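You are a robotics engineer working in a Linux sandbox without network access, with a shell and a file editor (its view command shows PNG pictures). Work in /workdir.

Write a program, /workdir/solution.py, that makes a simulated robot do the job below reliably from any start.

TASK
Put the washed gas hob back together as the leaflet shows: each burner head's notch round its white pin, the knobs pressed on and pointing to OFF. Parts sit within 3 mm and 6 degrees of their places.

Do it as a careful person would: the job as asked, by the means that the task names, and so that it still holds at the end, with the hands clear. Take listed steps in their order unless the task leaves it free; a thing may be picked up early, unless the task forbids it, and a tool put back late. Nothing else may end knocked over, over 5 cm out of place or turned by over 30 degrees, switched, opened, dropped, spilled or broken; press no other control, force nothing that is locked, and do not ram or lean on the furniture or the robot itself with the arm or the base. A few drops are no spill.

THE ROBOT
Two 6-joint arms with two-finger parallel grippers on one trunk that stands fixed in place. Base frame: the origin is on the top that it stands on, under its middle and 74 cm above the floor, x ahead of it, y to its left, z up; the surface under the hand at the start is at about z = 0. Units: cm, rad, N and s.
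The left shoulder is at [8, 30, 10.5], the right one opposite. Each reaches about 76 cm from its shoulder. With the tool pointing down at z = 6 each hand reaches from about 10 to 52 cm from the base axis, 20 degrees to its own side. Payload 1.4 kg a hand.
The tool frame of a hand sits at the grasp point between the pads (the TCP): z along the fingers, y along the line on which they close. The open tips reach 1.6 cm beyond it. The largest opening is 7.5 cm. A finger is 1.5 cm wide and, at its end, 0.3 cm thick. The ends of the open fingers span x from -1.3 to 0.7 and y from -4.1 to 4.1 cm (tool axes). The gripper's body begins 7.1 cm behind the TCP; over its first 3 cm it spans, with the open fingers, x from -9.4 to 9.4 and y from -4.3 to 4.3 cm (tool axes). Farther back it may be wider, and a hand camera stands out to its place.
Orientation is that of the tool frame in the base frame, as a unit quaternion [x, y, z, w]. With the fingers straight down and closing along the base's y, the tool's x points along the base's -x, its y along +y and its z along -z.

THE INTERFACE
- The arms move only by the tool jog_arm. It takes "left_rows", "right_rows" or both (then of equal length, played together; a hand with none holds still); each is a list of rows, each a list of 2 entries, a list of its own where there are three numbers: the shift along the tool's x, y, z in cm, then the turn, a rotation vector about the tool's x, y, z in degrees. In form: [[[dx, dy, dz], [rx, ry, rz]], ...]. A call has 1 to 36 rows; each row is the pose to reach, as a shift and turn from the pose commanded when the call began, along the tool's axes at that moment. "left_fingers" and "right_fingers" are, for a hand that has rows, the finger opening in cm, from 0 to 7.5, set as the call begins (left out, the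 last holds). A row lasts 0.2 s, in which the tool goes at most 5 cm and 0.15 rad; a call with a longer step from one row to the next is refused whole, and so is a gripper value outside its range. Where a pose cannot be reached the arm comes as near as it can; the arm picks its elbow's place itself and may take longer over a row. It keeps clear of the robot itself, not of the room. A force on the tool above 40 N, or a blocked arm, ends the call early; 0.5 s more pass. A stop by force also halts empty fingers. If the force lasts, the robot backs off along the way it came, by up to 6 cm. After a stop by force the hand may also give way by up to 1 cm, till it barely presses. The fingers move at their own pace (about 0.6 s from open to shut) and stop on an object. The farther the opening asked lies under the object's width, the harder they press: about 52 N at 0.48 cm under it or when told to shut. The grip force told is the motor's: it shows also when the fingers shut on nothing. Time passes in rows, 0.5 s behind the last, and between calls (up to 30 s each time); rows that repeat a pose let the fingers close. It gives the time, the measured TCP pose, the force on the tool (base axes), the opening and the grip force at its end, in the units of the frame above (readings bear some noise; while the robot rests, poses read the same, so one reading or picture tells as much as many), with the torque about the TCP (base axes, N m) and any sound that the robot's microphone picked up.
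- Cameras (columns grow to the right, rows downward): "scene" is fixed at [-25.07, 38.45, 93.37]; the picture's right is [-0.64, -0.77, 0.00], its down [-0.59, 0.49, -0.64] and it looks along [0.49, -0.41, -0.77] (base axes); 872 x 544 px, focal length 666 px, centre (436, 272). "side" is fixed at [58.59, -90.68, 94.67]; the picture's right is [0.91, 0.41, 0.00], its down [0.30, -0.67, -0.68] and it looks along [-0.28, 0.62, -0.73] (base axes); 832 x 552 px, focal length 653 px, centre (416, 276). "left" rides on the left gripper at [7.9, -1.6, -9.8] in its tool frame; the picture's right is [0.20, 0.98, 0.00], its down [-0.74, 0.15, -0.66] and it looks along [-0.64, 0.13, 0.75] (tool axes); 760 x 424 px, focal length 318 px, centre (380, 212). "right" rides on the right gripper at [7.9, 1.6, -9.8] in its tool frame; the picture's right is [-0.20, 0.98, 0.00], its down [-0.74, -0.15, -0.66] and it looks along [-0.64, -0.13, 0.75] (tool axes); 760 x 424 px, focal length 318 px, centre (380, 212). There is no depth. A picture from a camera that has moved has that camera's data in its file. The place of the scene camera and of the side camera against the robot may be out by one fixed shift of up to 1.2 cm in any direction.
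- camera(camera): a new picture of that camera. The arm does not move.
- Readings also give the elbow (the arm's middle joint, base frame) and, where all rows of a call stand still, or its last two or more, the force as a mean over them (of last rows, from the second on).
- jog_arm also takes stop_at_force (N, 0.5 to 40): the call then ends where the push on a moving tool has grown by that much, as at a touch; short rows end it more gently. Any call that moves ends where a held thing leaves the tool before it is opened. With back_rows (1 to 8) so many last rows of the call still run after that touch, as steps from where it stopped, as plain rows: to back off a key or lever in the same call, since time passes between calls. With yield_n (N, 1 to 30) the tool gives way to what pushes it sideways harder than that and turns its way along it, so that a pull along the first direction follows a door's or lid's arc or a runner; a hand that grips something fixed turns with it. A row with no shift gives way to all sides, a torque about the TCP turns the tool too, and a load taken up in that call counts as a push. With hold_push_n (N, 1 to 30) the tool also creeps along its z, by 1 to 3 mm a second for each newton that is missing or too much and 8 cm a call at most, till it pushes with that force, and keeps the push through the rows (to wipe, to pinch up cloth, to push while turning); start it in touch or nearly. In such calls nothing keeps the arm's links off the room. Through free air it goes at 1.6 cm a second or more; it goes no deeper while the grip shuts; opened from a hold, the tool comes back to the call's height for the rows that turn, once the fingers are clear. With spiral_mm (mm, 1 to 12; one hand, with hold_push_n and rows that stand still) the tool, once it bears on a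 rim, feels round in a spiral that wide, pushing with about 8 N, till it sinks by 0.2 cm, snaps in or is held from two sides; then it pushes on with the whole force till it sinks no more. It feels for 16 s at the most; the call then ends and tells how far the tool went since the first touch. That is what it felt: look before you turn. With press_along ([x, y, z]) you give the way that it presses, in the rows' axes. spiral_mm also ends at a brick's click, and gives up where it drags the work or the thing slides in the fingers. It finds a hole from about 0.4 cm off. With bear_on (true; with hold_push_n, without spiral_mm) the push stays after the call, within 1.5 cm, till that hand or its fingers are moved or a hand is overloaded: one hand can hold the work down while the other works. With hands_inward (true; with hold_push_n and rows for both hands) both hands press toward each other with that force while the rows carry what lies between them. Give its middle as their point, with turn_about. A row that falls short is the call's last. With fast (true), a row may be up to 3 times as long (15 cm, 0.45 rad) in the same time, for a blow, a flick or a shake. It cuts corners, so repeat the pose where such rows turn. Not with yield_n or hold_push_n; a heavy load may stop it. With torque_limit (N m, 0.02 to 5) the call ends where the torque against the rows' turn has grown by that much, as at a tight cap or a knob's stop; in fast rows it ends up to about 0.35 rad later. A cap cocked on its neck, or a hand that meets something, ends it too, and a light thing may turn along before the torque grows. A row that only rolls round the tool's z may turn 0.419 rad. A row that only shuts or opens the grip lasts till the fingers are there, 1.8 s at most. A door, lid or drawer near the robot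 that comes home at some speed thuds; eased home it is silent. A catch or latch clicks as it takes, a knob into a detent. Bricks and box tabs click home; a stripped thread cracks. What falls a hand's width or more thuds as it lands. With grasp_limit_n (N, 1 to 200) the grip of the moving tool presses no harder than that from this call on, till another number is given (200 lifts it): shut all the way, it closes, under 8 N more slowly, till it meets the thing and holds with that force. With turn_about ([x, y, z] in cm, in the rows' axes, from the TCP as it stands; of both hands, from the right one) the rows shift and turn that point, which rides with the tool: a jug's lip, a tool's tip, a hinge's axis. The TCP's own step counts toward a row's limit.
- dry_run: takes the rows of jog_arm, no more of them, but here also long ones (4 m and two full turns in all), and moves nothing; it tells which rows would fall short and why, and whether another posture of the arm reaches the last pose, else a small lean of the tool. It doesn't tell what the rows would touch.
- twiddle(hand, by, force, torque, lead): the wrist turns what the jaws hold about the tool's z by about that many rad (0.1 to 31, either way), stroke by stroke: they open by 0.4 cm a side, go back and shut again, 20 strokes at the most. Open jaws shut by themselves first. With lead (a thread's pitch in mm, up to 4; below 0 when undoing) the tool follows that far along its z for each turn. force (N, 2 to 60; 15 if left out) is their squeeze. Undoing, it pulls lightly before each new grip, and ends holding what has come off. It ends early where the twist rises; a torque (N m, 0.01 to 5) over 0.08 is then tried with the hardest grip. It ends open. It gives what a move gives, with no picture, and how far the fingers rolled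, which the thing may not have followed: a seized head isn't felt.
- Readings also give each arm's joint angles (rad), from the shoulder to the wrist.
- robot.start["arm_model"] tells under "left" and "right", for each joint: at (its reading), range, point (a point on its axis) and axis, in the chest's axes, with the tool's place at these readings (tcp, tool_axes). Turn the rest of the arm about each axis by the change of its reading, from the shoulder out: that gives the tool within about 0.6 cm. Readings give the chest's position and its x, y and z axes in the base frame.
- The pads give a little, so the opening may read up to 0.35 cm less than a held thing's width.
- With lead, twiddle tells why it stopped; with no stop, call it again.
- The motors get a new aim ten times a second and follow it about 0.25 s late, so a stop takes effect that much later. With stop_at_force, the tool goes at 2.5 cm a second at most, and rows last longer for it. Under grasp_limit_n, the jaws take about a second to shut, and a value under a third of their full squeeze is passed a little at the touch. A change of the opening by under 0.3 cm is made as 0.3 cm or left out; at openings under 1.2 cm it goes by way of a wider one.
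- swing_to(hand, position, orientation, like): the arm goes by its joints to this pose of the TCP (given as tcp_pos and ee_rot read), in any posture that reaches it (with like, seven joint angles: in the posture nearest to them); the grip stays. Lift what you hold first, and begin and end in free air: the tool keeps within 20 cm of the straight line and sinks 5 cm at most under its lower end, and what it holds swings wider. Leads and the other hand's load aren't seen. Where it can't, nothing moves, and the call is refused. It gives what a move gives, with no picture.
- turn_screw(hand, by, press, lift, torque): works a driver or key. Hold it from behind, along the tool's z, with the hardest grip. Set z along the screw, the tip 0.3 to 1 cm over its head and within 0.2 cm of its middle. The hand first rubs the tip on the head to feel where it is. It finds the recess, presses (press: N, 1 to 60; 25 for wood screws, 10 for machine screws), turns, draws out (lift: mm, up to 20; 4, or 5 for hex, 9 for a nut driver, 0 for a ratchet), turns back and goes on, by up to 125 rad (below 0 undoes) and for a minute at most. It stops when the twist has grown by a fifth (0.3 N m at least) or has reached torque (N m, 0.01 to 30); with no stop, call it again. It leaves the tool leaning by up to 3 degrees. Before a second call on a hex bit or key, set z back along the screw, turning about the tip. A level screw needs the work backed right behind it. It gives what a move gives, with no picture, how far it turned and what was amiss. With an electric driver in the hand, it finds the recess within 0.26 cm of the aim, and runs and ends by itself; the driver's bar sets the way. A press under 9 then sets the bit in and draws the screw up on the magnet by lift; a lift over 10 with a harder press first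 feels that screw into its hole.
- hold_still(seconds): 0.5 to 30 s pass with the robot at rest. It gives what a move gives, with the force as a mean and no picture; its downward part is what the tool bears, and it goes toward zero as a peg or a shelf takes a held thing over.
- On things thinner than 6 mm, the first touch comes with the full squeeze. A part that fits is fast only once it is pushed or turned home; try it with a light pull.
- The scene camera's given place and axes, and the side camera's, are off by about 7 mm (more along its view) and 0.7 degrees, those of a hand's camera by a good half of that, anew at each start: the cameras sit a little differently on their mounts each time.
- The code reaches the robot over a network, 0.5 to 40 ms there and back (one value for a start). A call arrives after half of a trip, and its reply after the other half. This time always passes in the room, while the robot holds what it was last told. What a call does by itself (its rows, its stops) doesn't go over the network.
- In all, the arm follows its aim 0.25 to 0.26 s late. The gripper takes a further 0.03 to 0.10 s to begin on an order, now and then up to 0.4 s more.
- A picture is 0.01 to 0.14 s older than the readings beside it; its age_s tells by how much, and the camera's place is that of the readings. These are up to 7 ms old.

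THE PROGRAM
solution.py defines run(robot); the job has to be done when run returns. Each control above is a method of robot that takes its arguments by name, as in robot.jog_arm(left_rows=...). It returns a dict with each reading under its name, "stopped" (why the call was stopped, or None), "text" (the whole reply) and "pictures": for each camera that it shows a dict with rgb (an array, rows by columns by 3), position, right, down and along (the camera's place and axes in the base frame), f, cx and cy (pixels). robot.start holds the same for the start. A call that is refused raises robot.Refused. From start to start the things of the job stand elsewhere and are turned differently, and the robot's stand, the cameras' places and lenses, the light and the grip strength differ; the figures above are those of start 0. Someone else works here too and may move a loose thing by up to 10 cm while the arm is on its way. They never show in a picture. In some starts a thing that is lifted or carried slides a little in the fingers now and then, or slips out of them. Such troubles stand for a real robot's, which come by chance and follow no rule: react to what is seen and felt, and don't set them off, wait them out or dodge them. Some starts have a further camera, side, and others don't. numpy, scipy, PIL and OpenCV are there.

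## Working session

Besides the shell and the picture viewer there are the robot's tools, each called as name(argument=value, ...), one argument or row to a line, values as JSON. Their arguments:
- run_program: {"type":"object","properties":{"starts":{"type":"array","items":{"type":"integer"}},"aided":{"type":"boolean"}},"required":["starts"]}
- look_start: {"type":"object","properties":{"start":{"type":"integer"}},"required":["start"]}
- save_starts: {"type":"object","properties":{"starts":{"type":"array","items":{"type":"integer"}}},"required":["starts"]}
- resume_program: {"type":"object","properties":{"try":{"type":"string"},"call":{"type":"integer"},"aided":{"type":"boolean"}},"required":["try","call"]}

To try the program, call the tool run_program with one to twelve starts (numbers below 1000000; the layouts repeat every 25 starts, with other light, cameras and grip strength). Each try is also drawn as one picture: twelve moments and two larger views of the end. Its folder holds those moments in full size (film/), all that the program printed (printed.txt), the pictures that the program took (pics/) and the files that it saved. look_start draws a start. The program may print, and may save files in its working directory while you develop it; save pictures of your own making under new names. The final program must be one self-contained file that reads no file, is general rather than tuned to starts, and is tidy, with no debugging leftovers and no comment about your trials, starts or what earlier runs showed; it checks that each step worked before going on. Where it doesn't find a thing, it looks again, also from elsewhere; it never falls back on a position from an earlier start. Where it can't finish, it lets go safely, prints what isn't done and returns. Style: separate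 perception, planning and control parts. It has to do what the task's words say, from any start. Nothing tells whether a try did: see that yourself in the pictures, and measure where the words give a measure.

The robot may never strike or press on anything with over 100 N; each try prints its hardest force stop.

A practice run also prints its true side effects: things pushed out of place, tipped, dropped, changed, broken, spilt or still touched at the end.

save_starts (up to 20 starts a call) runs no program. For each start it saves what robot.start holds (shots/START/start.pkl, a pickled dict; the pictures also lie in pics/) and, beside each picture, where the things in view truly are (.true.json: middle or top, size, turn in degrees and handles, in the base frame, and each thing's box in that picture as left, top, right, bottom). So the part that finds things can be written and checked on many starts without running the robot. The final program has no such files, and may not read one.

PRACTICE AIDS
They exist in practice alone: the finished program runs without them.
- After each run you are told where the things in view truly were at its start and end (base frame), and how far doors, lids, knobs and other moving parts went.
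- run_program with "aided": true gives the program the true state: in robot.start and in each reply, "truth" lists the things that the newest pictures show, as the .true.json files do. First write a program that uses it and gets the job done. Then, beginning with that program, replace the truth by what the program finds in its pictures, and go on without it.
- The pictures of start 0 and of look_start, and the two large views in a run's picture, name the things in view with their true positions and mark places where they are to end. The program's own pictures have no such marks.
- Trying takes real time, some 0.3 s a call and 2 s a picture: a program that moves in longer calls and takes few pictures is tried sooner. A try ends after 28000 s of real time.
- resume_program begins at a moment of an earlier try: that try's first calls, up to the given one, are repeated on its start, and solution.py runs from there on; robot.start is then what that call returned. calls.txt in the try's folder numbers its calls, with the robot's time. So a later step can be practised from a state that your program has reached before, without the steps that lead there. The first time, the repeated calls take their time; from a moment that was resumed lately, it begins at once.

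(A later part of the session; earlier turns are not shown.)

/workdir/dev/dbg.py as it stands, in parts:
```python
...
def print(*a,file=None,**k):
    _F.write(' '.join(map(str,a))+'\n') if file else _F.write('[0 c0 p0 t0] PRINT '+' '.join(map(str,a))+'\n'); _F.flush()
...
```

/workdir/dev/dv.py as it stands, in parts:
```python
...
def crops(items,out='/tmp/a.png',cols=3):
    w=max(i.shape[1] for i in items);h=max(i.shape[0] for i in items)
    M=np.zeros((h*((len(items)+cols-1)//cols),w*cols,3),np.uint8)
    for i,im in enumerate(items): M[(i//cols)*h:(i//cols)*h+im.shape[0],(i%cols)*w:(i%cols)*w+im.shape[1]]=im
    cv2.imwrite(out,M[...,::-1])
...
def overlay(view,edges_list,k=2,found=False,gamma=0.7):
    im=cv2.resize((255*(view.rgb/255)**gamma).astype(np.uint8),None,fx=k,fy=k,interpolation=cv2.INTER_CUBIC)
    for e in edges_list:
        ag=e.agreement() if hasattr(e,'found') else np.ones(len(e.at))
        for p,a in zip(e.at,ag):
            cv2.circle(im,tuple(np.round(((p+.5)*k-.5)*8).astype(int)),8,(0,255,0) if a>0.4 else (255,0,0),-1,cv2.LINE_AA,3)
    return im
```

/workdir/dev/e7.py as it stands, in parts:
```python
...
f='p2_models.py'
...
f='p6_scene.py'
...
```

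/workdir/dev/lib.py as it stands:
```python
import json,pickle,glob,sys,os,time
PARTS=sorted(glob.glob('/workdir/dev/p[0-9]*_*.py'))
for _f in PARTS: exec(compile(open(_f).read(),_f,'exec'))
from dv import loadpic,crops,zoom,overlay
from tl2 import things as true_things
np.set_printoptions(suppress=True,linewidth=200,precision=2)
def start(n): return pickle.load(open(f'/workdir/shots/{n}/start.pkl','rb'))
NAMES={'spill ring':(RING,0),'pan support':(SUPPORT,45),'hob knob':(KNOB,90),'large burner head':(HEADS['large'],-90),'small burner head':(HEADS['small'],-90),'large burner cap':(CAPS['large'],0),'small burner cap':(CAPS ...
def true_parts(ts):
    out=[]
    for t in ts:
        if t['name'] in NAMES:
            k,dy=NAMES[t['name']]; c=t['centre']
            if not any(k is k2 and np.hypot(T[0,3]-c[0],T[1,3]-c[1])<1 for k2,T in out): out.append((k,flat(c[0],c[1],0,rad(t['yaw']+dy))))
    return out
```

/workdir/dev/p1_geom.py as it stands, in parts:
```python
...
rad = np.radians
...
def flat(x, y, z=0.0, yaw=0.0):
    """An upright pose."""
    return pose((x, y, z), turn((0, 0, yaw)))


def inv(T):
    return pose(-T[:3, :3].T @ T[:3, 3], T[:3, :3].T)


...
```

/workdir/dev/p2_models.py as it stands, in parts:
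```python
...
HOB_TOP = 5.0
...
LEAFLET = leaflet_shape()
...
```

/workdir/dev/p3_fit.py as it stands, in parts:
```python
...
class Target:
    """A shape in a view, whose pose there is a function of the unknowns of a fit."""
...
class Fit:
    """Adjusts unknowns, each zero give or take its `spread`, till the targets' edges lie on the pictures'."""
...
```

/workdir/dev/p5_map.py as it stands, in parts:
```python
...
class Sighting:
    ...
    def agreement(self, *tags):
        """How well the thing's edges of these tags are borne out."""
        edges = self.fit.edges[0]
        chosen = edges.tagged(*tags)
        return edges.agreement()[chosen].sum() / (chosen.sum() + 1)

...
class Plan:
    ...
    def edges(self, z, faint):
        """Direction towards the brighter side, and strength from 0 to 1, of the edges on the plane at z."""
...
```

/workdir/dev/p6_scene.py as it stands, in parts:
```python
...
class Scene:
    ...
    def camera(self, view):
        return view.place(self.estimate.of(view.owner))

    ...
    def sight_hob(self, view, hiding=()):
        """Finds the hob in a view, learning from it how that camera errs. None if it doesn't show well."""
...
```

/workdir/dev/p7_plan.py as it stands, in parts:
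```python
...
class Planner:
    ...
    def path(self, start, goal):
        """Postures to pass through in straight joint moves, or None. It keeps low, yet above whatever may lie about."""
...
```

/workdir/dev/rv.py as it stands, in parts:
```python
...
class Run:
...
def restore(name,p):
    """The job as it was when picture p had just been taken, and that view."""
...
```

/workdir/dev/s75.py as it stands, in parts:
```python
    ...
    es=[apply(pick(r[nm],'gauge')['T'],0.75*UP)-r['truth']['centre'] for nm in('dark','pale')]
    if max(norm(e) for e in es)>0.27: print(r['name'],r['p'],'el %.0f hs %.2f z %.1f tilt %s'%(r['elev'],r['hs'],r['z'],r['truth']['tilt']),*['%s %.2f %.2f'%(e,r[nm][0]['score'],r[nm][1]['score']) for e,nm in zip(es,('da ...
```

```bash
cd /workdir/dev; sed -n 1,260p p9_job.py
```

```text
# ======================================================================================
# The job
# ======================================================================================


class Job:
    """Finds the hob, then fetches and seats the parts in the leaflet's order."""

    ATTEMPTS = 28
    SURE = 0.66
    SETBACKS = (Mishap, ValueError, IndexError)  # a fit or a plan that has nothing to go on is one, too

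    def __init__(self, robot):
        self.robot, self.scene = robot, Scene()
        for side in ("left", "right"):
            self.scene.add_hand(Hand(robot, side))
        self.hands = list(self.scene.hands.values())
        self.fixed = [name for name in robot.start["pictures"] if name not in self.scene.hands]
        self.open_seats = [seat for step in STEPS for seat in step]
        self.refits = dict.fromkeys(self.open_seats, 0)
        self.busy, self.acquainted, self.failed = None, [], []
        self.taken_from, self.lifted_to = None, None
        self.ground, self.covered, self.lost, self.lost_at = None, None, None, None

    # ---- Looking and moving

    def look(self, name):
        hand = self.scene.hands.get(name)
        return self.scene.view(name, hand.picture() if hand else self.robot.camera(camera=name)["pictures"][name])

    def reach(self, hand, posture, fingers=None):
        """Takes an arm to a posture, round all that is in the way. False if there is no such way."""
        if fingers and fingers < hand.opening - 1:
            hand.grip(fingers)
        path = planner_for(self.scene, hand, max(hand.opening, fingers or 0)).path(hand.commanded(), posture)
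        if path is None or not hand.can_follow(path):
            return False
        hand.bias /= 2
        hand.follow(path, 0.65 if hand.load else 0.92, fingers)
        return True

    def move(self, hand, posture, fingers=None):
        if not self.reach(hand, posture, fingers):
            raise Mishap(f"the {hand.side} arm finds no free way")

    def rise(self, hand, height):
        """Lifts the tool straight up, by less if the arm doesn't reach so high."""
        arm = self.scene.arm(hand)
        for share in (1, 0.7, 0.4):
            goal = shifted(arm.tool(hand.q), share * height * UP)
            q, stretch = arm.solve(goal)
            if stretch > 0.1 and arm.room(q) > 0:
                return hand.follow(hand.line(arm, [goal], 1.5), 0.35)

    def park(self, hand):
        if norm(hand.q - parked(hand)) > 0.1:
            self.move(hand, parked(hand))

    def engage(self, hand):
        """Makes a hand the one in use. The first time, it learns its arm's errors from looks at the hob."""
        for other in self.hands:
            if other is not hand:
                self.park(other)
        self.busy = hand
        if hand not in self.acquainted:
            self.acquainted.append(hand)
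            postures, cameras = outlooks(self.scene, hand)
            corners = [(x, y, 0) for x in np.linspace(-11, 11, 4) for y in np.linspace(-17, 17, 5)]
            worth = prospect(cameras, apply(self.scene.hob.pose, corners)).mean(1)
            for roll in (-0.8, 0.8, 0):
                if self.reach(hand, postures[np.argmax(worth - 0.3 * np.abs(postures[:, 5] - roll))], 7.5):
                    self.scene.sight_hob(self.look(hand.side))

    # ---- Finding things

    def prepare(self):
        """Draws the arms in, finds how the hands' cameras sit, and finds the hob and the parts."""
        for hand in self.hands:
            hand.follow([np.r_[hand.q[0], parked(hand)[1:]]])
            views = []
            for opening in (3.0, 7.5):
                hand.grip(opening)
                views.append(self.look(hand.side))
            mount = fit_mount(views)
            hand.mount = hand.mount if mount is None else mount
        for azimuth in (0, 40, -40):
            for hand in self.hands if azimuth else ():
                hand.follow([np.r_[rad(azimuth), parked(hand)[1:]]])
            for name in self.fixed + list(self.scene.hands):
                if not self.scene.hob:
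                    self.scene.find_hob(self.look(name))
            if self.scene.hob:
                break
        else:
            raise Mishap("the hob is nowhere to be seen")
        grid = np.array([(x, y, 1 - HOB_TOP) for x in np.arange(TABLE_FRONT + 1, 33, 3) for y in range(-63, 64, 3)])
        on_hob = np.all(np.abs(grid[:, :2]) < HOB_HALF, axis=1)
        self.ground = apply(self.scene.hob.pose, grid + np.outer(on_hob, HOB_TOP * UP))
        self.ground = self.ground[on_hob | self.scene.on_table(self.ground)]
        self.covered = 1.0 * (self.ground[:, 2] > HOB_TOP)
        self.overview()
        self.survey(self.missing, 8)

    def missing(self):
        """The kinds of which fewer parts have been found than are still needed."""
        return [kind for kind in KINDS
                if len(self.scene.parts(kind, self.SURE)) < sum(seat.kind is kind for seat in self.open_seats)]

    def comb(self, view):
        """Searches a view for the parts that are missing, and notes how much of the table it shows."""
        scene = self.scene
        scene.sight_hob(view)
        scene.search(view, self.missing())
        if self.lost in self.missing():
            scene.search_astray(view, self.lost, self.lost_at)
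        scene.keep(view)
        points = apply(inv(scene.camera(view)), self.ground)
        shown = view.in_sight(points, scene.hiding(view)) * np.minimum(1, view.f / norm(points) / 10.5)
        self.covered = np.maximum(self.covered, shown)

    def glance(self):
        """Takes fresh views of the table, to tell where it is bare by now."""
        for name in self.fixed:
            self.scene.keep(self.look(name))

    def overview(self):
        for hand in self.hands:
            self.park(hand)
        for name in self.fixed:
            view = self.look(name)
            self.comb(view)
            if self.scene.leaflet_score < 0.88:
                self.scene.find_leaflet(view)

    def survey(self, needed, looks):
        """Looks over the table with the hands' cameras for as long as `needed`, first where least has been seen."""
        if not needed():
            return
        near, spread = (self.scene.hob.pose[:3, 3], 50) if self.lost is None else (self.lost_at, 16)
        weights = 0.03 + np.exp(-np.square(norm(self.ground - near) / spread))
        options = {hand: outlooks(self.scene, hand) for hand in self.hands}
        worth = {hand: prospect(cameras, self.ground) for hand, (_, cameras) in options.items()}
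        for _ in range(looks):
            gains = {hand: np.maximum(worth[hand] - self.covered, 0) @ weights * (1.5 if hand is self.busy else 1)
                     for hand in self.hands}
            hand = max(gains, key=lambda each: gains[each].max())
            postures, best = options[hand][0], gains[hand].argmax()
            worth[hand][norm(postures - postures[best]) < 0.5] = 0
            self.engage(hand)
            if self.reach(hand, postures[best], 7.5):
                self.comb(self.look(hand.side))
            if not needed():
                return

    def lose(self, kind, at, fallen=True):
        """A part has fallen or isn't where it was: the table and the hob round there have to be looked over again."""
        self.lost, self.lost_at = kind, at * (1, 1, 0)
        self.scene.fallen |= {kind} if fallen else set()
        self.covered[norm(self.ground - self.lost_at) < 25] = 0

    def watch(self, hand, part):
        """Takes a close look at a part."""
        view = self.look(hand.side)
        sighting = self.scene.sight_part(view, part)
        if sighting is None:
            if part.examined or self.lost is not part.kind:
                self.lose(part.kind, part.pose[:3, 3], fallen=False)
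            self.scene.dismiss(part)
            self.comb(view)
            raise Mishap(f"the {part.kind.name} isn't where it was")
        return sighting

    def locate(self, kind):
        """A part of this kind whose place and turn are known from close by."""
        scene = self.scene
        if self.lost is kind:
            self.survey(lambda: kind in self.missing(), 5)
        if not scene.parts(kind, self.SURE):
            self.covered[:] = 0
            self.overview()
            self.survey(lambda: not scene.parts(kind, self.SURE), 10)
        if not scene.parts(kind):
            raise Mishap(f"no {kind.name} is to be seen")
        part = scene.parts(kind)[0]
        for hand, posture in () if part.examined else close_looks(scene, part, self.busy)[:30:5]:
            self.engage(hand)
            if self.reach(hand, posture, 7.5):
                self.watch(hand, part)
            if part.examined:
                break
        if not part.examined:
            scene.dismiss(part)
            raise Mishap(f"what looked like a {kind.name} is out of reach")
        for other in [other for other in scene.loose if other.doubtful]:
            scene.remove(other)
        return part

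    # ---- Handling parts

    def hover(self, grasp):
        """Brings the open fingers to above a part, higher where there is little room."""
        hand, hold = grasp.hand, grasp.hold
        self.engage(hand)
        self.failed.append((hand, grasp.origin @ hold.tool))  # till the part is in its place
        planner = planner_for(self.scene, hand, hold.opening)
        tools = np.array([grasp.origin @ pose(rise * hold.away) @ hold.tool for rise in (PICK_RISE, PICK_RISE + 2)])
        self.move(hand, planner.arm.solve(tools[np.argmin(planner.rate(tools) + (0, 0.8))])[0], hold.opening)

    def grab(self, grasp, name, period, find):
        """Lowers the fingers round a part and shuts them. Returns its pose, which `find` looks for before each move."""
        hand, hold = grasp.hand, grasp.hold
        height = (self.scene.arm(hand).tool(hand.q) - grasp.origin @ hold.tool)[2, 3]
        tight = hold.opening - hold.width < 1.5 or grasp.cost > 4.5
        for level in (3.8, 1.8, 0, 0, 0) if height > PICK_RISE + 1 else (1.8 if tight else 0, 0, 0, 0):
            seen = find()
            at = like(period, seen, grasp.origin)
            moved = twist(inv(grasp.origin) @ at)
            if norm(moved[:3]) > 2 or norm(moved[3:]) > rad(15):
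                raise Mishap(f"{name} has moved")
            arm, goal, away = self.scene.arm(hand), at @ hold.tool, at[:3, :3] @ hold.away
            off = (arm.tool(hand.q) - goal)[:3, 3]
            if norm(off) < 0.2:
                break
            with contextlib.suppress(Shortfall):
                hand.glide(arm, shifted(goal, max(off @ away, level) * away), shifted(goal, level * away))
                if (arm.tool(hand.q) - goal)[:3, 3] @ away > level + 0.9:
                    break
        if norm((arm.tool(hand.q) - goal)[:3, 3]) > 0.65:
            raise Mishap(f"the fingers don't get round {name}")
        hand.hold = hold
        hand.grip(0)
        if not max(0.12, hold.width - 0.6) < hand.opening < hold.width + 0.45:
            hand.grip(hold.opening)
            raise Mishap(f"the fingers didn't shut on {name}")
        return seen

    def pick(self, grasp, part):
        """Takes up a part and sees that it is held."""
        hand, kind = grasp.hand, part.kind
        self.hover(grasp)
        period = 0 if part.toppled else kind.period
        seen = self.grab(grasp, f"the {kind.name}", period, lambda: self.watch(hand, part).pose)
        at = like(kind.period, seen, grasp.origin)
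        self.scene.remove(part)
        self.taken_from = flat(*at[:2, 3], 0, yaw_of(at))
        hand.load, hand.held = kind, inv(self.scene.arm(hand).tool(hand.q)) @ at @ grasp.hold.swing
        self.lifted_to = self.scene.arm(hand).solve(shifted(self.scene.arm(hand).tool(hand.q), PICK_RISE * UP))[0]
        hand.play(hand.commanded()[None])
        self.rise(hand, PICK_RISE)
        self.check_load(hand, self.look(hand.side))
        self.failed.append((hand, grasp.goal @ grasp.hold.tool))

    def check_load(self, hand, view):
        """Sees how the part sits in the fingers now."""
        held = self.scene.sight_load(view) if hand.is_holding() else None
        if held is None:
            raise Mishap(f"the {hand.load.name} isn't seen in the fingers")
        hand.held = held

    def sight_hob(self, view):
```

```bash
cd /workdir/dev; cat > s85.py <<'E'
from rv import *
ims=[]
for p in (6,7,76,77):
    j,view=restore('036_start184',p); sc=j.scene
    if p==6:
        j2,_=restore('036_start184',p+1)
    sc.sight_hob(view)
    foot, hiding = inv(sc.camera(view)) @ sc.hob.pose @ flat(15, 0, -HOB_TOP), sc.hiding(view)
    target = Target(view, LEAFLET, lambda x: foot @ flat(*x), lambda x: hiding)
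    fits = [Fit([target], (2, 10, 0.3, rad(3)), (x, y, 0.2, rad(yaw)), (9, 6, 4, 3, 2, 2))
            for x in (-1.2, 0.8) for y in range(-14, 15, 2) for yaw in (-2, 2)]
    fits.sort(key=lambda f:-f.score)
    print(p,view.owner,[(round(f.score,2),round(f.shown,2),f.count,f.x.round(2).tolist()) for f in fits[:3]])
    ims.append(overlay(view,fits[0].edges,1,gamma=.7))
crops(ims[:2],cols=1)
E
./py s85.py; grep -h -i leaflet /workdir/runs/03[26]*/trace.txt | head -30; grep -n -i leaflet dbg.py
```

```text
6 scene [(np.float64(0.9), 0.62, 52, [-1.34, -3.43, 0.17, -0.05]), (np.float64(0.9), 0.62, 52, [-1.34, -3.43, 0.17, -0.05]), (np.float64(0.9), 0.62, 52, [-1.34, -3.43, 0.17, -0.05])]
7 side [(np.float64(0.91), 0.71, 60, [-2.57, -2.23, 0.65, -0.06]), (np.float64(0.91), 0.71, 60, [-2.57, -2.23, 0.65, -0.06]), (np.float64(0.91), 0.71, 60, [-2.57, -2.23, 0.65, -0.06])]
76 scene [(np.float64(0.89), 0.55, 46, [-1.21, -3.45, 0.15, -0.05]), (np.float64(0.89), 0.55, 46, [-1.21, -3.45, 0.15, -0.05]), (np.float64(0.89), 0.55, 46, [-1.21, -3.45, 0.15, -0.05])]
77 side [(np.float64(0.92), 0.71, 60, [-1.09, -2.15, 0.71, -0.05]), (np.float64(0.92), 0.71, 60, [-1.09, -2.15, 0.71, -0.05]), (np.float64(0.92), 0.71, 60, [-1.09, -2.15, 0.71, -0.05])]
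[29 c18 p6 t17] leaflet 0.90 [ 13.49 -24.97  14.46  20.02]
[30 c18 p6 t17] leaflet 0.94 [ 11.52 -32.22  11.69  12.78]
[30 c18 p6 t17] leaflet 0.00 [ 12.5 -35.   12.5  35. ]
[40 c19 p7 t17] leaflet 0.00 [ 12.5 -35.   12.5  35. ]
[595 c312 p90 t578] leaflet 0.00 [ 12.5 -35.   12.5  35. ]
[606 c313 p91 t578] leaflet 0.85 [ 12.67 -22.87  14.14  22.1 ]
[31 c18 p6 t17] leaflet 0.91 [ 13.2  -10.33  13.72  34.67]
[33 c18 p6 t17] leaflet 0.88 [ 14.93 -25.41  12.1   19.5 ]
[47 c19 p7 t17] leaflet 0.88 [ 14.93 -25.41  12.1   19.5 ]
[37 c18 p6 t17] leaflet 0.87 [ 12.38 -20.11  13.56  24.87]
[50 c19 p7 t17] leaflet 0.91 [ 12.45 -20.21  13.77  24.77]
[42 c18 p6 t18] leaflet 0.87 [ 12.76 -17.32  13.55  27.67]
[56 c19 p7 t18] leaflet 0.92 [ 12.84 -17.4   13.26  27.59]
[37 c18 p6 t17] leaflet 0.93 [ 14.91 -16.72  15.12  28.28]
[42 c18 p6 t17] leaflet 0.00 [ 12.5 -35.   12.5  35. ]
[57 c19 p7 t17] leaflet 0.00 [ 12.5 -35.   12.5  35. ]
[380 c147 p44 t268] leaflet 0.00 [ 12.5 -35.   12.5  35. ]
[392 c148 p45 t268] leaflet 0.00 [ 12.5 -35.   12.5  35. ]
[553 c220 p67 t400] leaflet 0.00 [ 12.5 -35.   12.5  35. ]
[562 c221 p68 t400] leaflet 0.00 [ 12.5 -35.   12.5  35. ]
[637 c250 p78 t456] leaflet 0.00 [ 12.5 -35.   12.5  35. ]
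[650 c251 p79 t456] leaflet 0.00 [ 12.5 -35.   12.5  35. ]
[675 c260 p83 t473] leaflet 0.00 [ 12.5 -35.   12.5  35. ]
[687 c261 p84 t473] leaflet 0.00 [ 12.5 -35.   12.5  35. ]
[737 c285 p91 t518] leaflet 0.00 [ 12.5 -35.   12.5  35. ]
[749 c286 p92 t518] leaflet 0.00 [ 12.5 -35.   12.5  35. ]
[771 c295 p96 t535] leaflet 0.00 [ 12.5 -35.   12.5  35. ]
[787 c296 p97 t535] leaflet 0.00 [ 12.5 -35.   12.5  35. ]
[835 c320 p104 t581] leaflet 0.00 [ 12.5 -35.   12.5  35. ]
[843 c321 p105 t581] leaflet 0.00 [ 12.5 -35.   12.5  35. ]
41:hook(Job,'move'); hook(Scene,'find_leaflet',after=lambda r,s,v: say('leaflet %.2f'%s.leaflet_score,s.leaflet.solids[0].corners[[0,4],:2].ravel()))
64:        leaflet=sc.leaflet.solids[0].corners,lost=(j.lost and j.lost.name,j.lost_at),open=[s.name for s in j.open_seats],busy=j.busy and j.busy.side)
```

View /tmp/a.png

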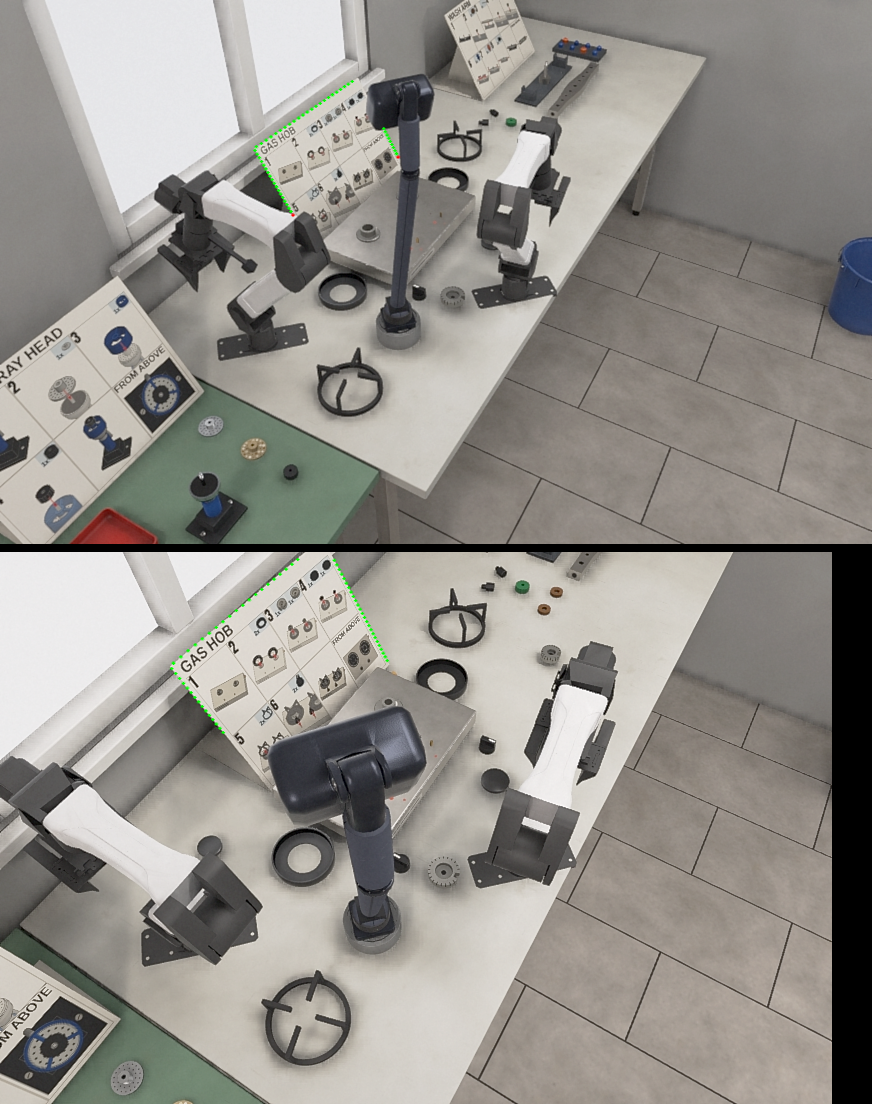

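```bash
cd /workdir/dev; cat > s86.py <<'E'
from rv import *
import sys
part=int(sys.argv[1]); out=[]
names=sorted(os.path.basename(os.path.dirname(f)) for f in glob.glob('/workdir/runs/0[23]*/log.pkl'))
seen={}
for name in names[::-1]:
    lay=int(name.split('start')[1])%25
    if lay%2!=part or seen.get(lay,0)>=3: continue
    try: r=Run(name)
    except Exception as e: continue
    ps=[p+1 for p,sn in enumerate(r.snaps[:9]) if sn['name'] in('scene','side') and sn.get('hob') is not None and 'state' in sn]
    if not ps: continue
    seen[lay]=seen.get(lay,0)+1
    for p in ps[:2]:
        try: j,view=restore(name,p)
        except Exception as e: print(name,p,'fail',repr(e)[:60]); continue
        sc=j.scene; sc.sight_hob(view)
        foot, hiding = inv(sc.camera(view)) @ sc.hob.pose @ flat(15, 0, -HOB_TOP), sc.hiding(view)
        target = Target(view, LEAFLET, lambda x: foot @ flat(*x), lambda x: hiding)
        fits = [Fit([target], (2, 10, 0.3, rad(3)), (x, y, 0.2, rad(yaw)), (9, 6, 4, 3, 2, 2))
                for x in (-1.2, 0.8) for y in range(-14, 15, 2) for yaw in (-2, 2)]
        fits.sort(key=lambda f:-f.score); b=fits[0]
        def sides(f):
            e=f.edges[0]; a=e.agreement(); y=e.points[:,1]
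            return [int(a[m].sum()) for m in (y>20.9,np.abs(y)<20.9,y<-20.9)]
        o=next((f for f in fits if abs(f.x[1]-b.x[1])>2.5),b)
        print(lay,name,view.owner,'%.2f %.2f'%(b.score,b.shown),sides(b),b.x[:3].round(1),'%.1f'%np.degrees(b.x[3]),'| other %.2f %.2f'%(o.score,o.shown),sides(o),flush=True)
E
(timeout 560 ./py s86.py 0 > /tmp/l0.txt 2>&1 &) ; timeout 560 ./py s86.py 1 > /tmp/l1.txt 2>&1; sleep 5; cat /tmp/l0.txt /tmp/l1.txt | sort -n | cut -c1-120
```

```text
0 025_start50 scene 0.94 1.00 [29, 23, 28] [ 0.4 -2.5  0.4] -1.5 | other 0.55 0.88 [23, 16, 1]
0 025_start50 side 0.89 1.00 [24, 23, 29] [ 0.5 -2.9  0.3] -1.4 | other 0.51 1.00 [1, 17, 24]
0 031_start100 scene 0.84 1.00 [22, 21, 29] [ 1.8 -1.8 -0. ] -0.4 | other 0.55 1.00 [3, 19, 25]
0 031_start100 side 0.87 1.00 [24, 22, 29] [ 0.6 -2.8  0.3] -1.1 | other 0.50 0.99 [2, 16, 24]
0 032_start125 scene 0.90 1.00 [25, 23, 29] [ 0.8 -2.5  0. ] -1.2 | other 0.52 1.00 [2, 18, 24]
0 032_start125 side 0.90 0.81 [10, 23, 29] [ 1.  -2.4 -0. ] -1.2 | other 0.73 0.70 [0, 21, 22]
1 031_start101 scene 0.88 0.98 [24, 23, 26] [-1.1  2.9  0.6] -1.9 | other 0.50 0.98 [1, 18, 23]
1 031_start101 side 0.93 0.98 [29, 23, 26] [-0.4  3.   0.1] -2.0 | other 0.57 0.98 [20, 22, 5]
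1 033_start126 scene 0.92 0.98 [28, 23, 25] [-0.6  3.3  0.3] -2.0 | other 0.59 0.99 [22, 23, 4]
1 033_start126 side 0.90 1.00 [26, 23, 28] [-0.6  2.9  0.3] -1.6 | other 0.49 0.99 [0, 18, 23]
1 034_start126 scene 0.92 0.98 [28, 23, 25] [-0.6  3.3  0.3] -2.0 | other 0.58 0.99 [22, 23, 3]
1 034_start126 side 0.90 1.00 [26, 23, 28] [-0.6  2.9  0.3] -1.6 | other 0.50 0.99 [0, 18, 23]
2 024_start27 scene 0.90 1.00 [29, 23, 25] [-0.2  1.6  0.3] 1.5 | other 0.56 0.83 [22, 17, 0]
2 024_start27 side 0.85 1.00 [27, 23, 22] [-0.1  1.5  0.4] 1.3 | other 0.43 1.00 [0, 18, 18]
2 029_start52 scene 0.90 0.98 [29, 22, 24] [-0.2  1.6  0.3] 1.6 | other 0.56 1.00 [0, 22, 25]
2 029_start52 side 0.93 0.99 [26, 23, 29] [-0.3  1.2  0.5] 1.7 | other 0.54 1.00 [2, 19, 25]
3 021_start3 scene 0.81 0.98 [26, 13, 28] [ 0.2 -4.1  0.3] 0.6 | other 0.49 0.99 [1, 15, 25]
3 021_start3 side 0.89 1.00 [26, 22, 28] [ 0.4 -4.5  0.5] 0.8 | other 0.50 1.00 [0, 18, 23]
3 024_start28 scene 0.94 0.99 [28, 23, 28] [ 0.1 -4.1  0.4] 0.8 | other 0.57 0.94 [25, 17, 3]
3 024_start28 side 0.83 1.00 [24, 18, 29] [ 0.6 -4.2  0.1] 1.1 | other 0.73 0.99 [21, 15, 25]
3 029_start53 scene 0.86 1.00 [23, 22, 29] [ 0.3 -4.4  0.2] 0.9 | other 0.50 1.00 [1, 17, 24]
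3 029_start53 side 0.92 1.00 [28, 23, 27] [ 0.3 -4.3  0.5] 0.8 | other 0.60 1.00 [2, 23, 25]
4 033_start129 scene 0.91 0.98 [29, 23, 23] [-0.4  5.3  0.4] -1.0 | other 0.57 0.94 [21, 23, 1]
4 033_start129 side 0.90 0.40 [0, 4, 28] [1.5 5.6 0.1] -0.6 | other 0.57 0.21 [0, 0, 12]
4 034_start129 scene 0.90 0.98 [29, 23, 23] [-0.4  5.3  0.4] -1.0 | other 0.56 0.94 [21, 23, 0]
4 034_start129 side 0.91 0.40 [0, 4, 28] [1.5 5.6 0.1] -0.5 | other 0.57 0.21 [0, 0, 11]
4 036_start179 scene 0.87 1.00 [27, 23, 24] [-0.   5.1  0.3] -1.0 | other 0.56 1.00 [23, 20, 4]
4 036_start179 side 0.92 1.00 [28, 23, 27] [-0.2  5.1  0.6] -0.5 | other 0.51 1.00 [20, 23, 0]
5 022_start5 scene 0.89 0.99 [23, 23, 29] [-0.4 -8.9  0.5] -0.5 | other 0.55 1.00 [1, 21, 25]
5 022_start5 side 0.81 0.98 [27, 13, 27] [-0.4 -8.6  0.3] -1.0 | other 0.41 0.96 [0, 16, 16]
5 023_start30 scene 0.91 0.99 [28, 22, 27] [-0.5 -8.5  0.5] -0.7 | other 0.46 0.99 [0, 18, 20]
5 023_start30 side 0.81 1.00 [22, 18, 29] [-0.2 -8.9  0.4] -0.5 | other 0.46 1.00 [2, 17, 20]
5 029_start55 scene 0.88 1.00 [23, 23, 29] [-0.3 -8.9  0.4] -0.6 | other 0.55 1.00 [1, 21, 24]
5 029_start55 side 0.95 1.00 [29, 23, 28] [-0.2 -8.6  0.3] -0.7 | other 0.46 0.98 [1, 16, 21]
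6 024_start31 scene 0.87 1.00 [29, 17, 28] [2.1 5.6 0.2] -0.5 | other 0.58 0.90 [2, 18, 24]
6 024_start31 side 0.66 1.00 [22, 6, 28] [ 1.3  5.2 -0.1] -0.2 | other 0.61 1.00 [19, 11, 22]
6 029_start56 scene 0.71 0.86 [18, 10, 25] [1.5 5.9 0.2] -0.3 | other 0.44 0.89 [7, 10, 17]
6 029_start56 side 0.89 0.96 [26, 21, 26] [2.1 5.6 0.3] -0.4 | other 0.55 1.00 [20, 22, 4]
6 036_start181 scene 0.93 1.00 [29, 23, 27] [1.8 5.8 0.3] -0.3 | other 0.50 0.99 [23, 18, 1]
6 036_start181 side 0.91 1.00 [26, 22, 29] [1.8 5.5 0.3] 0.1 | other 0.52 0.98 [0, 19, 23]
7 028_start57 scene 0.73 0.99 [20, 16, 25] [-1.8 -5.1 -0.1] 2.7 | other 0.57 1.00 [21, 20, 7]
7 028_start57 side 0.88 0.99 [24, 23, 28] [ 0.2 -3.   0.6] 3.8 | other 0.50 1.00 [22, 20, 1]
7 029_start82 scene 0.87 0.99 [21, 23, 29] [ 0.1 -3.2  0.3] 3.7 | other 0.56 1.00 [1, 22, 24]
7 029_start82 side 0.89 0.52 [18, 0, 23] [ 3.  -2.1 -0. ] 3.4 | other 0.53 0.54 [0, 0, 25]
7 036_start157 scene 0.88 1.00 [26, 21, 27] [ 0.3 -2.8  0.1] 3.6 | other 0.49 1.00 [1, 19, 21]
7 036_start157 side 0.86 0.63 [0, 23, 24] [ 0.7 -3.2  0.1] 3.4 | other 0.65 0.68 [0, 16, 22]
8 025_start33 scene 0.94 1.00 [29, 23, 28] [ 1.3 -1.2  0.3] -1.4 | other 0.51 1.00 [22, 19, 2]
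8 025_start33 side 0.93 1.00 [29, 23, 28] [ 1.1 -1.1  0.4] -1.4 | other 0.50 0.96 [1, 18, 21]
8 029_start58 scene 0.94 1.00 [29, 23, 28] [ 1.1 -1.1  0.4] -1.3 | other 0.53 0.96 [1, 18, 24]
8 029_start58 side 0.90 1.00 [26, 22, 29] [ 1.1 -1.5  0.3] -1.1 | other 0.54 0.96 [1, 20, 24]
9 027_start84 scene 0.89 0.99 [23, 23, 29] [-1.5 -3.6  0.6] -1.9 | other 0.58 0.98 [1, 23, 23]
9 027_start84 side 0.88 0.82 [13, 23, 26] [-1.2 -3.2  0.4] -2.6 | other 0.74 0.65 [0, 19, 23]
9 028_start84 scene 0.90 0.99 [24, 23, 29] [-1.5 -3.6  0.6] -1.9 | other 0.58 0.98 [1, 23, 23]
9 028_start84 side 0.88 0.82 [13, 23, 26] [-1.2 -3.2  0.4] -2.6 | other 0.74 0.65 [0, 19, 23]
9 036_start184 scene 0.90 0.62 [17, 22, 9] [-1.3 -3.4  0.2] -2.7 | other 0.70 0.52 [16, 15, 0]
9 036_start184 side 0.91 0.71 [14, 18, 24] [-2.6 -2.2  0.7] -3.6 | other 0.64 0.65 [2, 15, 19]
10 025_start35 scene 0.90 0.99 [29, 23, 24] [-0.1  2.3  0.2] -1.6 | other 0.50 1.00 [21, 20, 1]
10 025_start35 side 0.92 0.99 [29, 23, 25] [-0.1  2.2  0.3] -1.6 | other 0.52 1.00 [21, 22, 1]
10 026_start60 scene 0.92 0.99 [29, 23, 25] [-0.2  2.2  0.3] -1.5 | other 0.57 1.00 [24, 22, 2]
10 026_start60 side 0.88 1.00 [27, 23, 25] [-0.2  2.2  0.3] -1.5 | other 0.53 1.00 [6, 14, 24]
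10 036_start160 scene 0.87 0.99 [28, 23, 22] [-0.2  2.3  0.3] -1.5 | other 0.51 1.00 [1, 19, 23]
10 036_start160 side 0.91 0.99 [29, 23, 24] [-0.1  2.2  0.2] -1.7 | other 0.52 1.00 [22, 21, 1]
11 033_start136 scene 0.91 1.00 [27, 23, 27] [ 0.7 -1.2  0.4] 1.0 | other 0.49 1.00 [0, 18, 23]
11 033_start136 side 0.92 1.00 [28, 23, 27] [ 1.  -1.5  0.2] 0.8 | other 0.81 0.98 [25, 18, 25]
11 034_start136 scene 0.91 1.00 [27, 23, 27] [ 0.7 -1.2  0.4] 1.0 | other 0.49 1.00 [0, 19, 23]
11 034_start136 side 0.92 1.00 [28, 23, 27] [ 1.  -1.5  0.2] 0.8 | other 0.81 0.98 [25, 18, 25]
11 036_start186 scene 0.92 1.00 [28, 23, 27] [ 0.8 -1.1  0.5] 1.0 | other 0.51 1.00 [9, 11, 23]
11 036_start186 side 0.94 1.00 [29, 22, 29] [ 1.9 -2.1  0.2] 0.2 | other 0.53 1.00 [1, 22, 21]
12 025_start37 scene 0.93 0.99 [29, 23, 27] [0.7 5.1 0.3] -2.1 | other 0.48 1.00 [19, 19, 2]
12 025_start37 side 0.94 0.99 [29, 23, 27] [0.5 5.1 0.4] -1.9 | other 0.53 1.00 [0, 23, 21]
12 029_start62 scene 0.86 0.98 [28, 17, 26] [0.5 5.1 0.3] -1.9 | other 0.55 0.99 [23, 20, 3]
12 029_start62 side 0.92 0.99 [27, 23, 27] [0.7 5.1 0.2] -2.1 | other 0.53 1.00 [21, 21, 2]
12 036_start187 scene 0.92 1.00 [29, 23, 26] [0.7 5.1 0.3] -1.9 | other 0.54 1.00 [23, 20, 3]
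12 036_start187 side 0.93 1.00 [27, 23, 29] [0.6 4.7 0.5] -1.7 | other 0.51 1.00 [22, 20, 1]
13 020_start13 scene 0.82 0.98 [26, 15, 27] [ 0.7 -6.8  0.3] 1.7 | other 0.52 0.99 [1, 17, 25]
13 020_start13 side 0.89 1.00 [23, 23, 29] [ 1.  -7.2  0.4] 1.9 | other 0.54 0.99 [0, 22, 22]
13 026_start38 scene 0.87 0.99 [26, 20, 28] [ 1.7 -7.2  0.2] 1.0 | other 0.56 0.95 [2, 22, 21]
13 026_start38 side 0.93 0.95 [28, 21, 26] [ 0.8 -6.8  0.4] 1.8 | other 0.53 1.00 [1, 18, 25]
13 029_start63 scene 0.89 1.00 [25, 23, 28] [ 1.  -7.2  0.2] 2.0 | other 0.53 1.00 [3, 18, 23]
13 029_start63 side 0.95 1.00 [29, 23, 28] [ 0.9 -6.9  0.3] 1.8 | other 0.54 1.00 [2, 19, 24]
14 022_start14 scene 0.87 0.99 [29, 18, 27] [ 0.  -0.1  0.3] 2.1 | other 0.56 0.92 [0, 22, 21]
14 022_start14 side 0.92 0.96 [26, 22, 27] [ 0.4 -0.4  0.2] 2.0 | other 0.54 0.92 [0, 23, 19]
14 026_start39 scene 0.89 0.99 [28, 19, 27] [ 0.2 -0.3  0.2] 2.2 | other 0.58 0.94 [1, 23, 22]
14 026_start39 side 0.87 0.92 [23, 18, 27] [ 1.6 -0.8  0.1] 0.9 | other 0.52 0.83 [0, 21, 15]
15 026_start40 scene 0.92 0.98 [26, 23, 27] [-1.7 -9.8  0.3] -0.9 | other 0.74 1.00 [23, 14, 25]
15 026_start40 side 0.90 0.90 [18, 23, 29] [-1.5 -9.8 -0. ] -0.2 | other 0.78 0.61 [0, 17, 24]
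15 032_start140 scene 0.94 1.00 [28, 22, 29] [-1.6 -9.7  0.2] -0.2 | other 0.64 1.00 [25, 6, 24]
15 032_start140 side 0.86 0.99 [25, 19, 28] [ -1.7 -10.    0.5] -0.5 | other 0.44 0.98 [1, 17, 17]
15 036_start190 scene 0.85 0.93 [18, 21, 29] [ -2.2 -10.3   0.6] -0.2 | other 0.58 0.90 [0, 21, 23]
15 036_start190 side 0.77 1.00 [21, 23, 21] [ -0.5 -10.1   1.1] 0.1 | other 0.58 1.00 [3, 23, 23]
16 024_start41 scene 0.87 1.00 [27, 20, 27] [ 1.  -1.   0.3] -1.9 | other 0.51 0.88 [3, 13, 22]
16 024_start41 side 0.92 1.00 [26, 23, 29] [ 0.9 -1.2  0.5] -1.8 | other 0.53 1.00 [22, 22, 0]
16 025_start66 scene 0.87 0.83 [12, 23, 26] [ 0.8 -0.6  0.4] -1.9 | other 0.74 0.63 [0, 18, 22]
16 025_start66 side 0.92 1.00 [26, 23, 29] [ 0.9 -1.2  0.4] -1.8 | other 0.55 0.92 [0, 17, 25]
16 032_start141 scene 0.91 0.75 [8, 23, 28] [ 0.8 -0.5  0.5] -2.0 | other 0.78 0.61 [0, 18, 23]
16 032_start141 side 0.89 0.74 [28, 7, 21] [ 0.2 -0.5  0. ] -1.7 | other 0.60 0.54 [0, 13, 15]
17 024_start42 scene 0.92 1.00 [29, 23, 26] [0.1 6.1 0.3] 1.8 | other 0.51 1.00 [20, 22, 1]
17 024_start42 side 0.94 0.99 [28, 23, 27] [-0.   6.1  0.2] 2.2 | other 0.61 0.99 [25, 22, 4]
17 033_start142 scene 0.81 0.99 [29, 14, 26] [0.5 6.  0.2] 1.6 | other 0.52 0.83 [22, 12, 2]
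17 033_start142 side 0.91 1.00 [26, 23, 29] [0.  5.8 0.4] 2.4 | other 0.48 0.99 [21, 18, 0]
17 034_start142 scene 0.81 0.99 [29, 14, 26] [0.5 6.  0.2] 1.6 | other 0.52 0.83 [22, 12, 2]
17 034_start142 side 0.91 1.00 [26, 23, 29] [0.  5.8 0.4] 2.4 | other 0.48 0.99 [21, 18, 0]
18 023_start43 scene 0.91 1.00 [29, 23, 25] [ 0.2 12.3  0.4] -0.7 | other 0.52 1.00 [23, 20, 1]
18 023_start43 side 0.90 1.00 [29, 23, 25] [ 0.3 12.3  0.3] -0.8 | other 0.52 1.00 [21, 22, 1]
18 032_start143 scene 0.91 1.00 [29, 23, 26] [ 0.3 12.1  0.2] -0.7 | other 0.51 1.00 [23, 19, 1]
18 032_start143 side 0.93 0.99 [29, 23, 26] [ 0.3 12.2  0.2] -0.7 | other 0.51 0.99 [22, 19, 1]
19 020_start19 scene 0.93 0.98 [27, 23, 27] [-1.4 -8.5  0.4] 0.9 | other 0.54 0.99 [0, 23, 22]
19 020_start19 side 0.91 0.98 [27, 23, 25] [-1.3 -8.8  0.1] 0.4 | other 0.87 1.00 [26, 22, 25]
19 023_start44 scene 0.91 0.98 [26, 22, 27] [-1.4 -8.4  0.4] 1.0 | other 0.51 0.99 [0, 20, 23]
19 023_start44 side 0.93 1.00 [29, 22, 29] [-1.2 -8.7  0.3] 0.6 | other 0.72 1.00 [20, 16, 25]
20 023_start45 scene 0.90 0.98 [29, 23, 23] [-1.6  3.   0.3] 0.1 | other 0.76 1.00 [18, 23, 23]
20 023_start45 side 0.91 1.00 [28, 22, 28] [-1.5  2.6  0.5] 0.2 | other 0.70 1.00 [10, 23, 26]
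21 026_start46 scene 0.92 0.99 [29, 23, 26] [0.1 2.4 0.4] -0.2 | other 0.53 0.89 [22, 17, 0]
21 026_start46 side 0.90 1.00 [26, 23, 28] [0.1 2.1 0.4] -0.1 | other 0.54 1.00 [0, 23, 23]
22 020_start22 scene 0.85 0.99 [29, 17, 26] [0.3 4.  0.2] 1.1 | other 0.51 0.87 [24, 13, 1]
22 026_start47 scene 0.93 0.99 [29, 23, 26] [0.3 3.9 0.2] 1.1 | other 0.55 1.00 [1, 23, 23]
22 026_start47 side 0.93 1.00 [27, 23, 29] [0.4 3.7 0.4] 1.6 | other 0.57 0.90 [0, 18, 26]
23 026_start48 scene 0.80 0.93 [28, 14, 21] [ 0.3 -0.   0.2] 2.8 | other 0.62 0.74 [16, 21, 2]
23 026_start48 side 0.90 0.85 [29, 21, 16] [ 0.6 -0.1  0.2] 2.9 | other 0.69 0.70 [18, 22, 1]
24 023_start24 scene 0.93 1.00 [29, 22, 29] [1.4 2.1 0.4] 0.0 | other 0.57 1.00 [1, 22, 25]
24 023_start24 side 0.90 1.00 [25, 23, 29] [1.4 2.2 0.3] 0.5 | other 0.75 1.00 [23, 17, 24]
24 027_start49 scene 0.86 1.00 [25, 22, 26] [1.  1.7 0.7] 0.2 | other 0.50 1.00 [2, 16, 24]
24 027_start49 side 0.92 1.00 [29, 23, 26] [1.  2.3 0.4] 0.3 | other 0.52 1.00 [1, 18, 25]
24 028_start49 scene 0.86 1.00 [26, 22, 26] [1.  1.7 0.7] 0.2 | other 0.50 1.00 [2, 16, 24]
24 028_start49 side 0.92 1.00 [29, 23, 26] [1.  2.3 0.4] 0.3 | other 0.52 1.00 [1, 18, 25]
```

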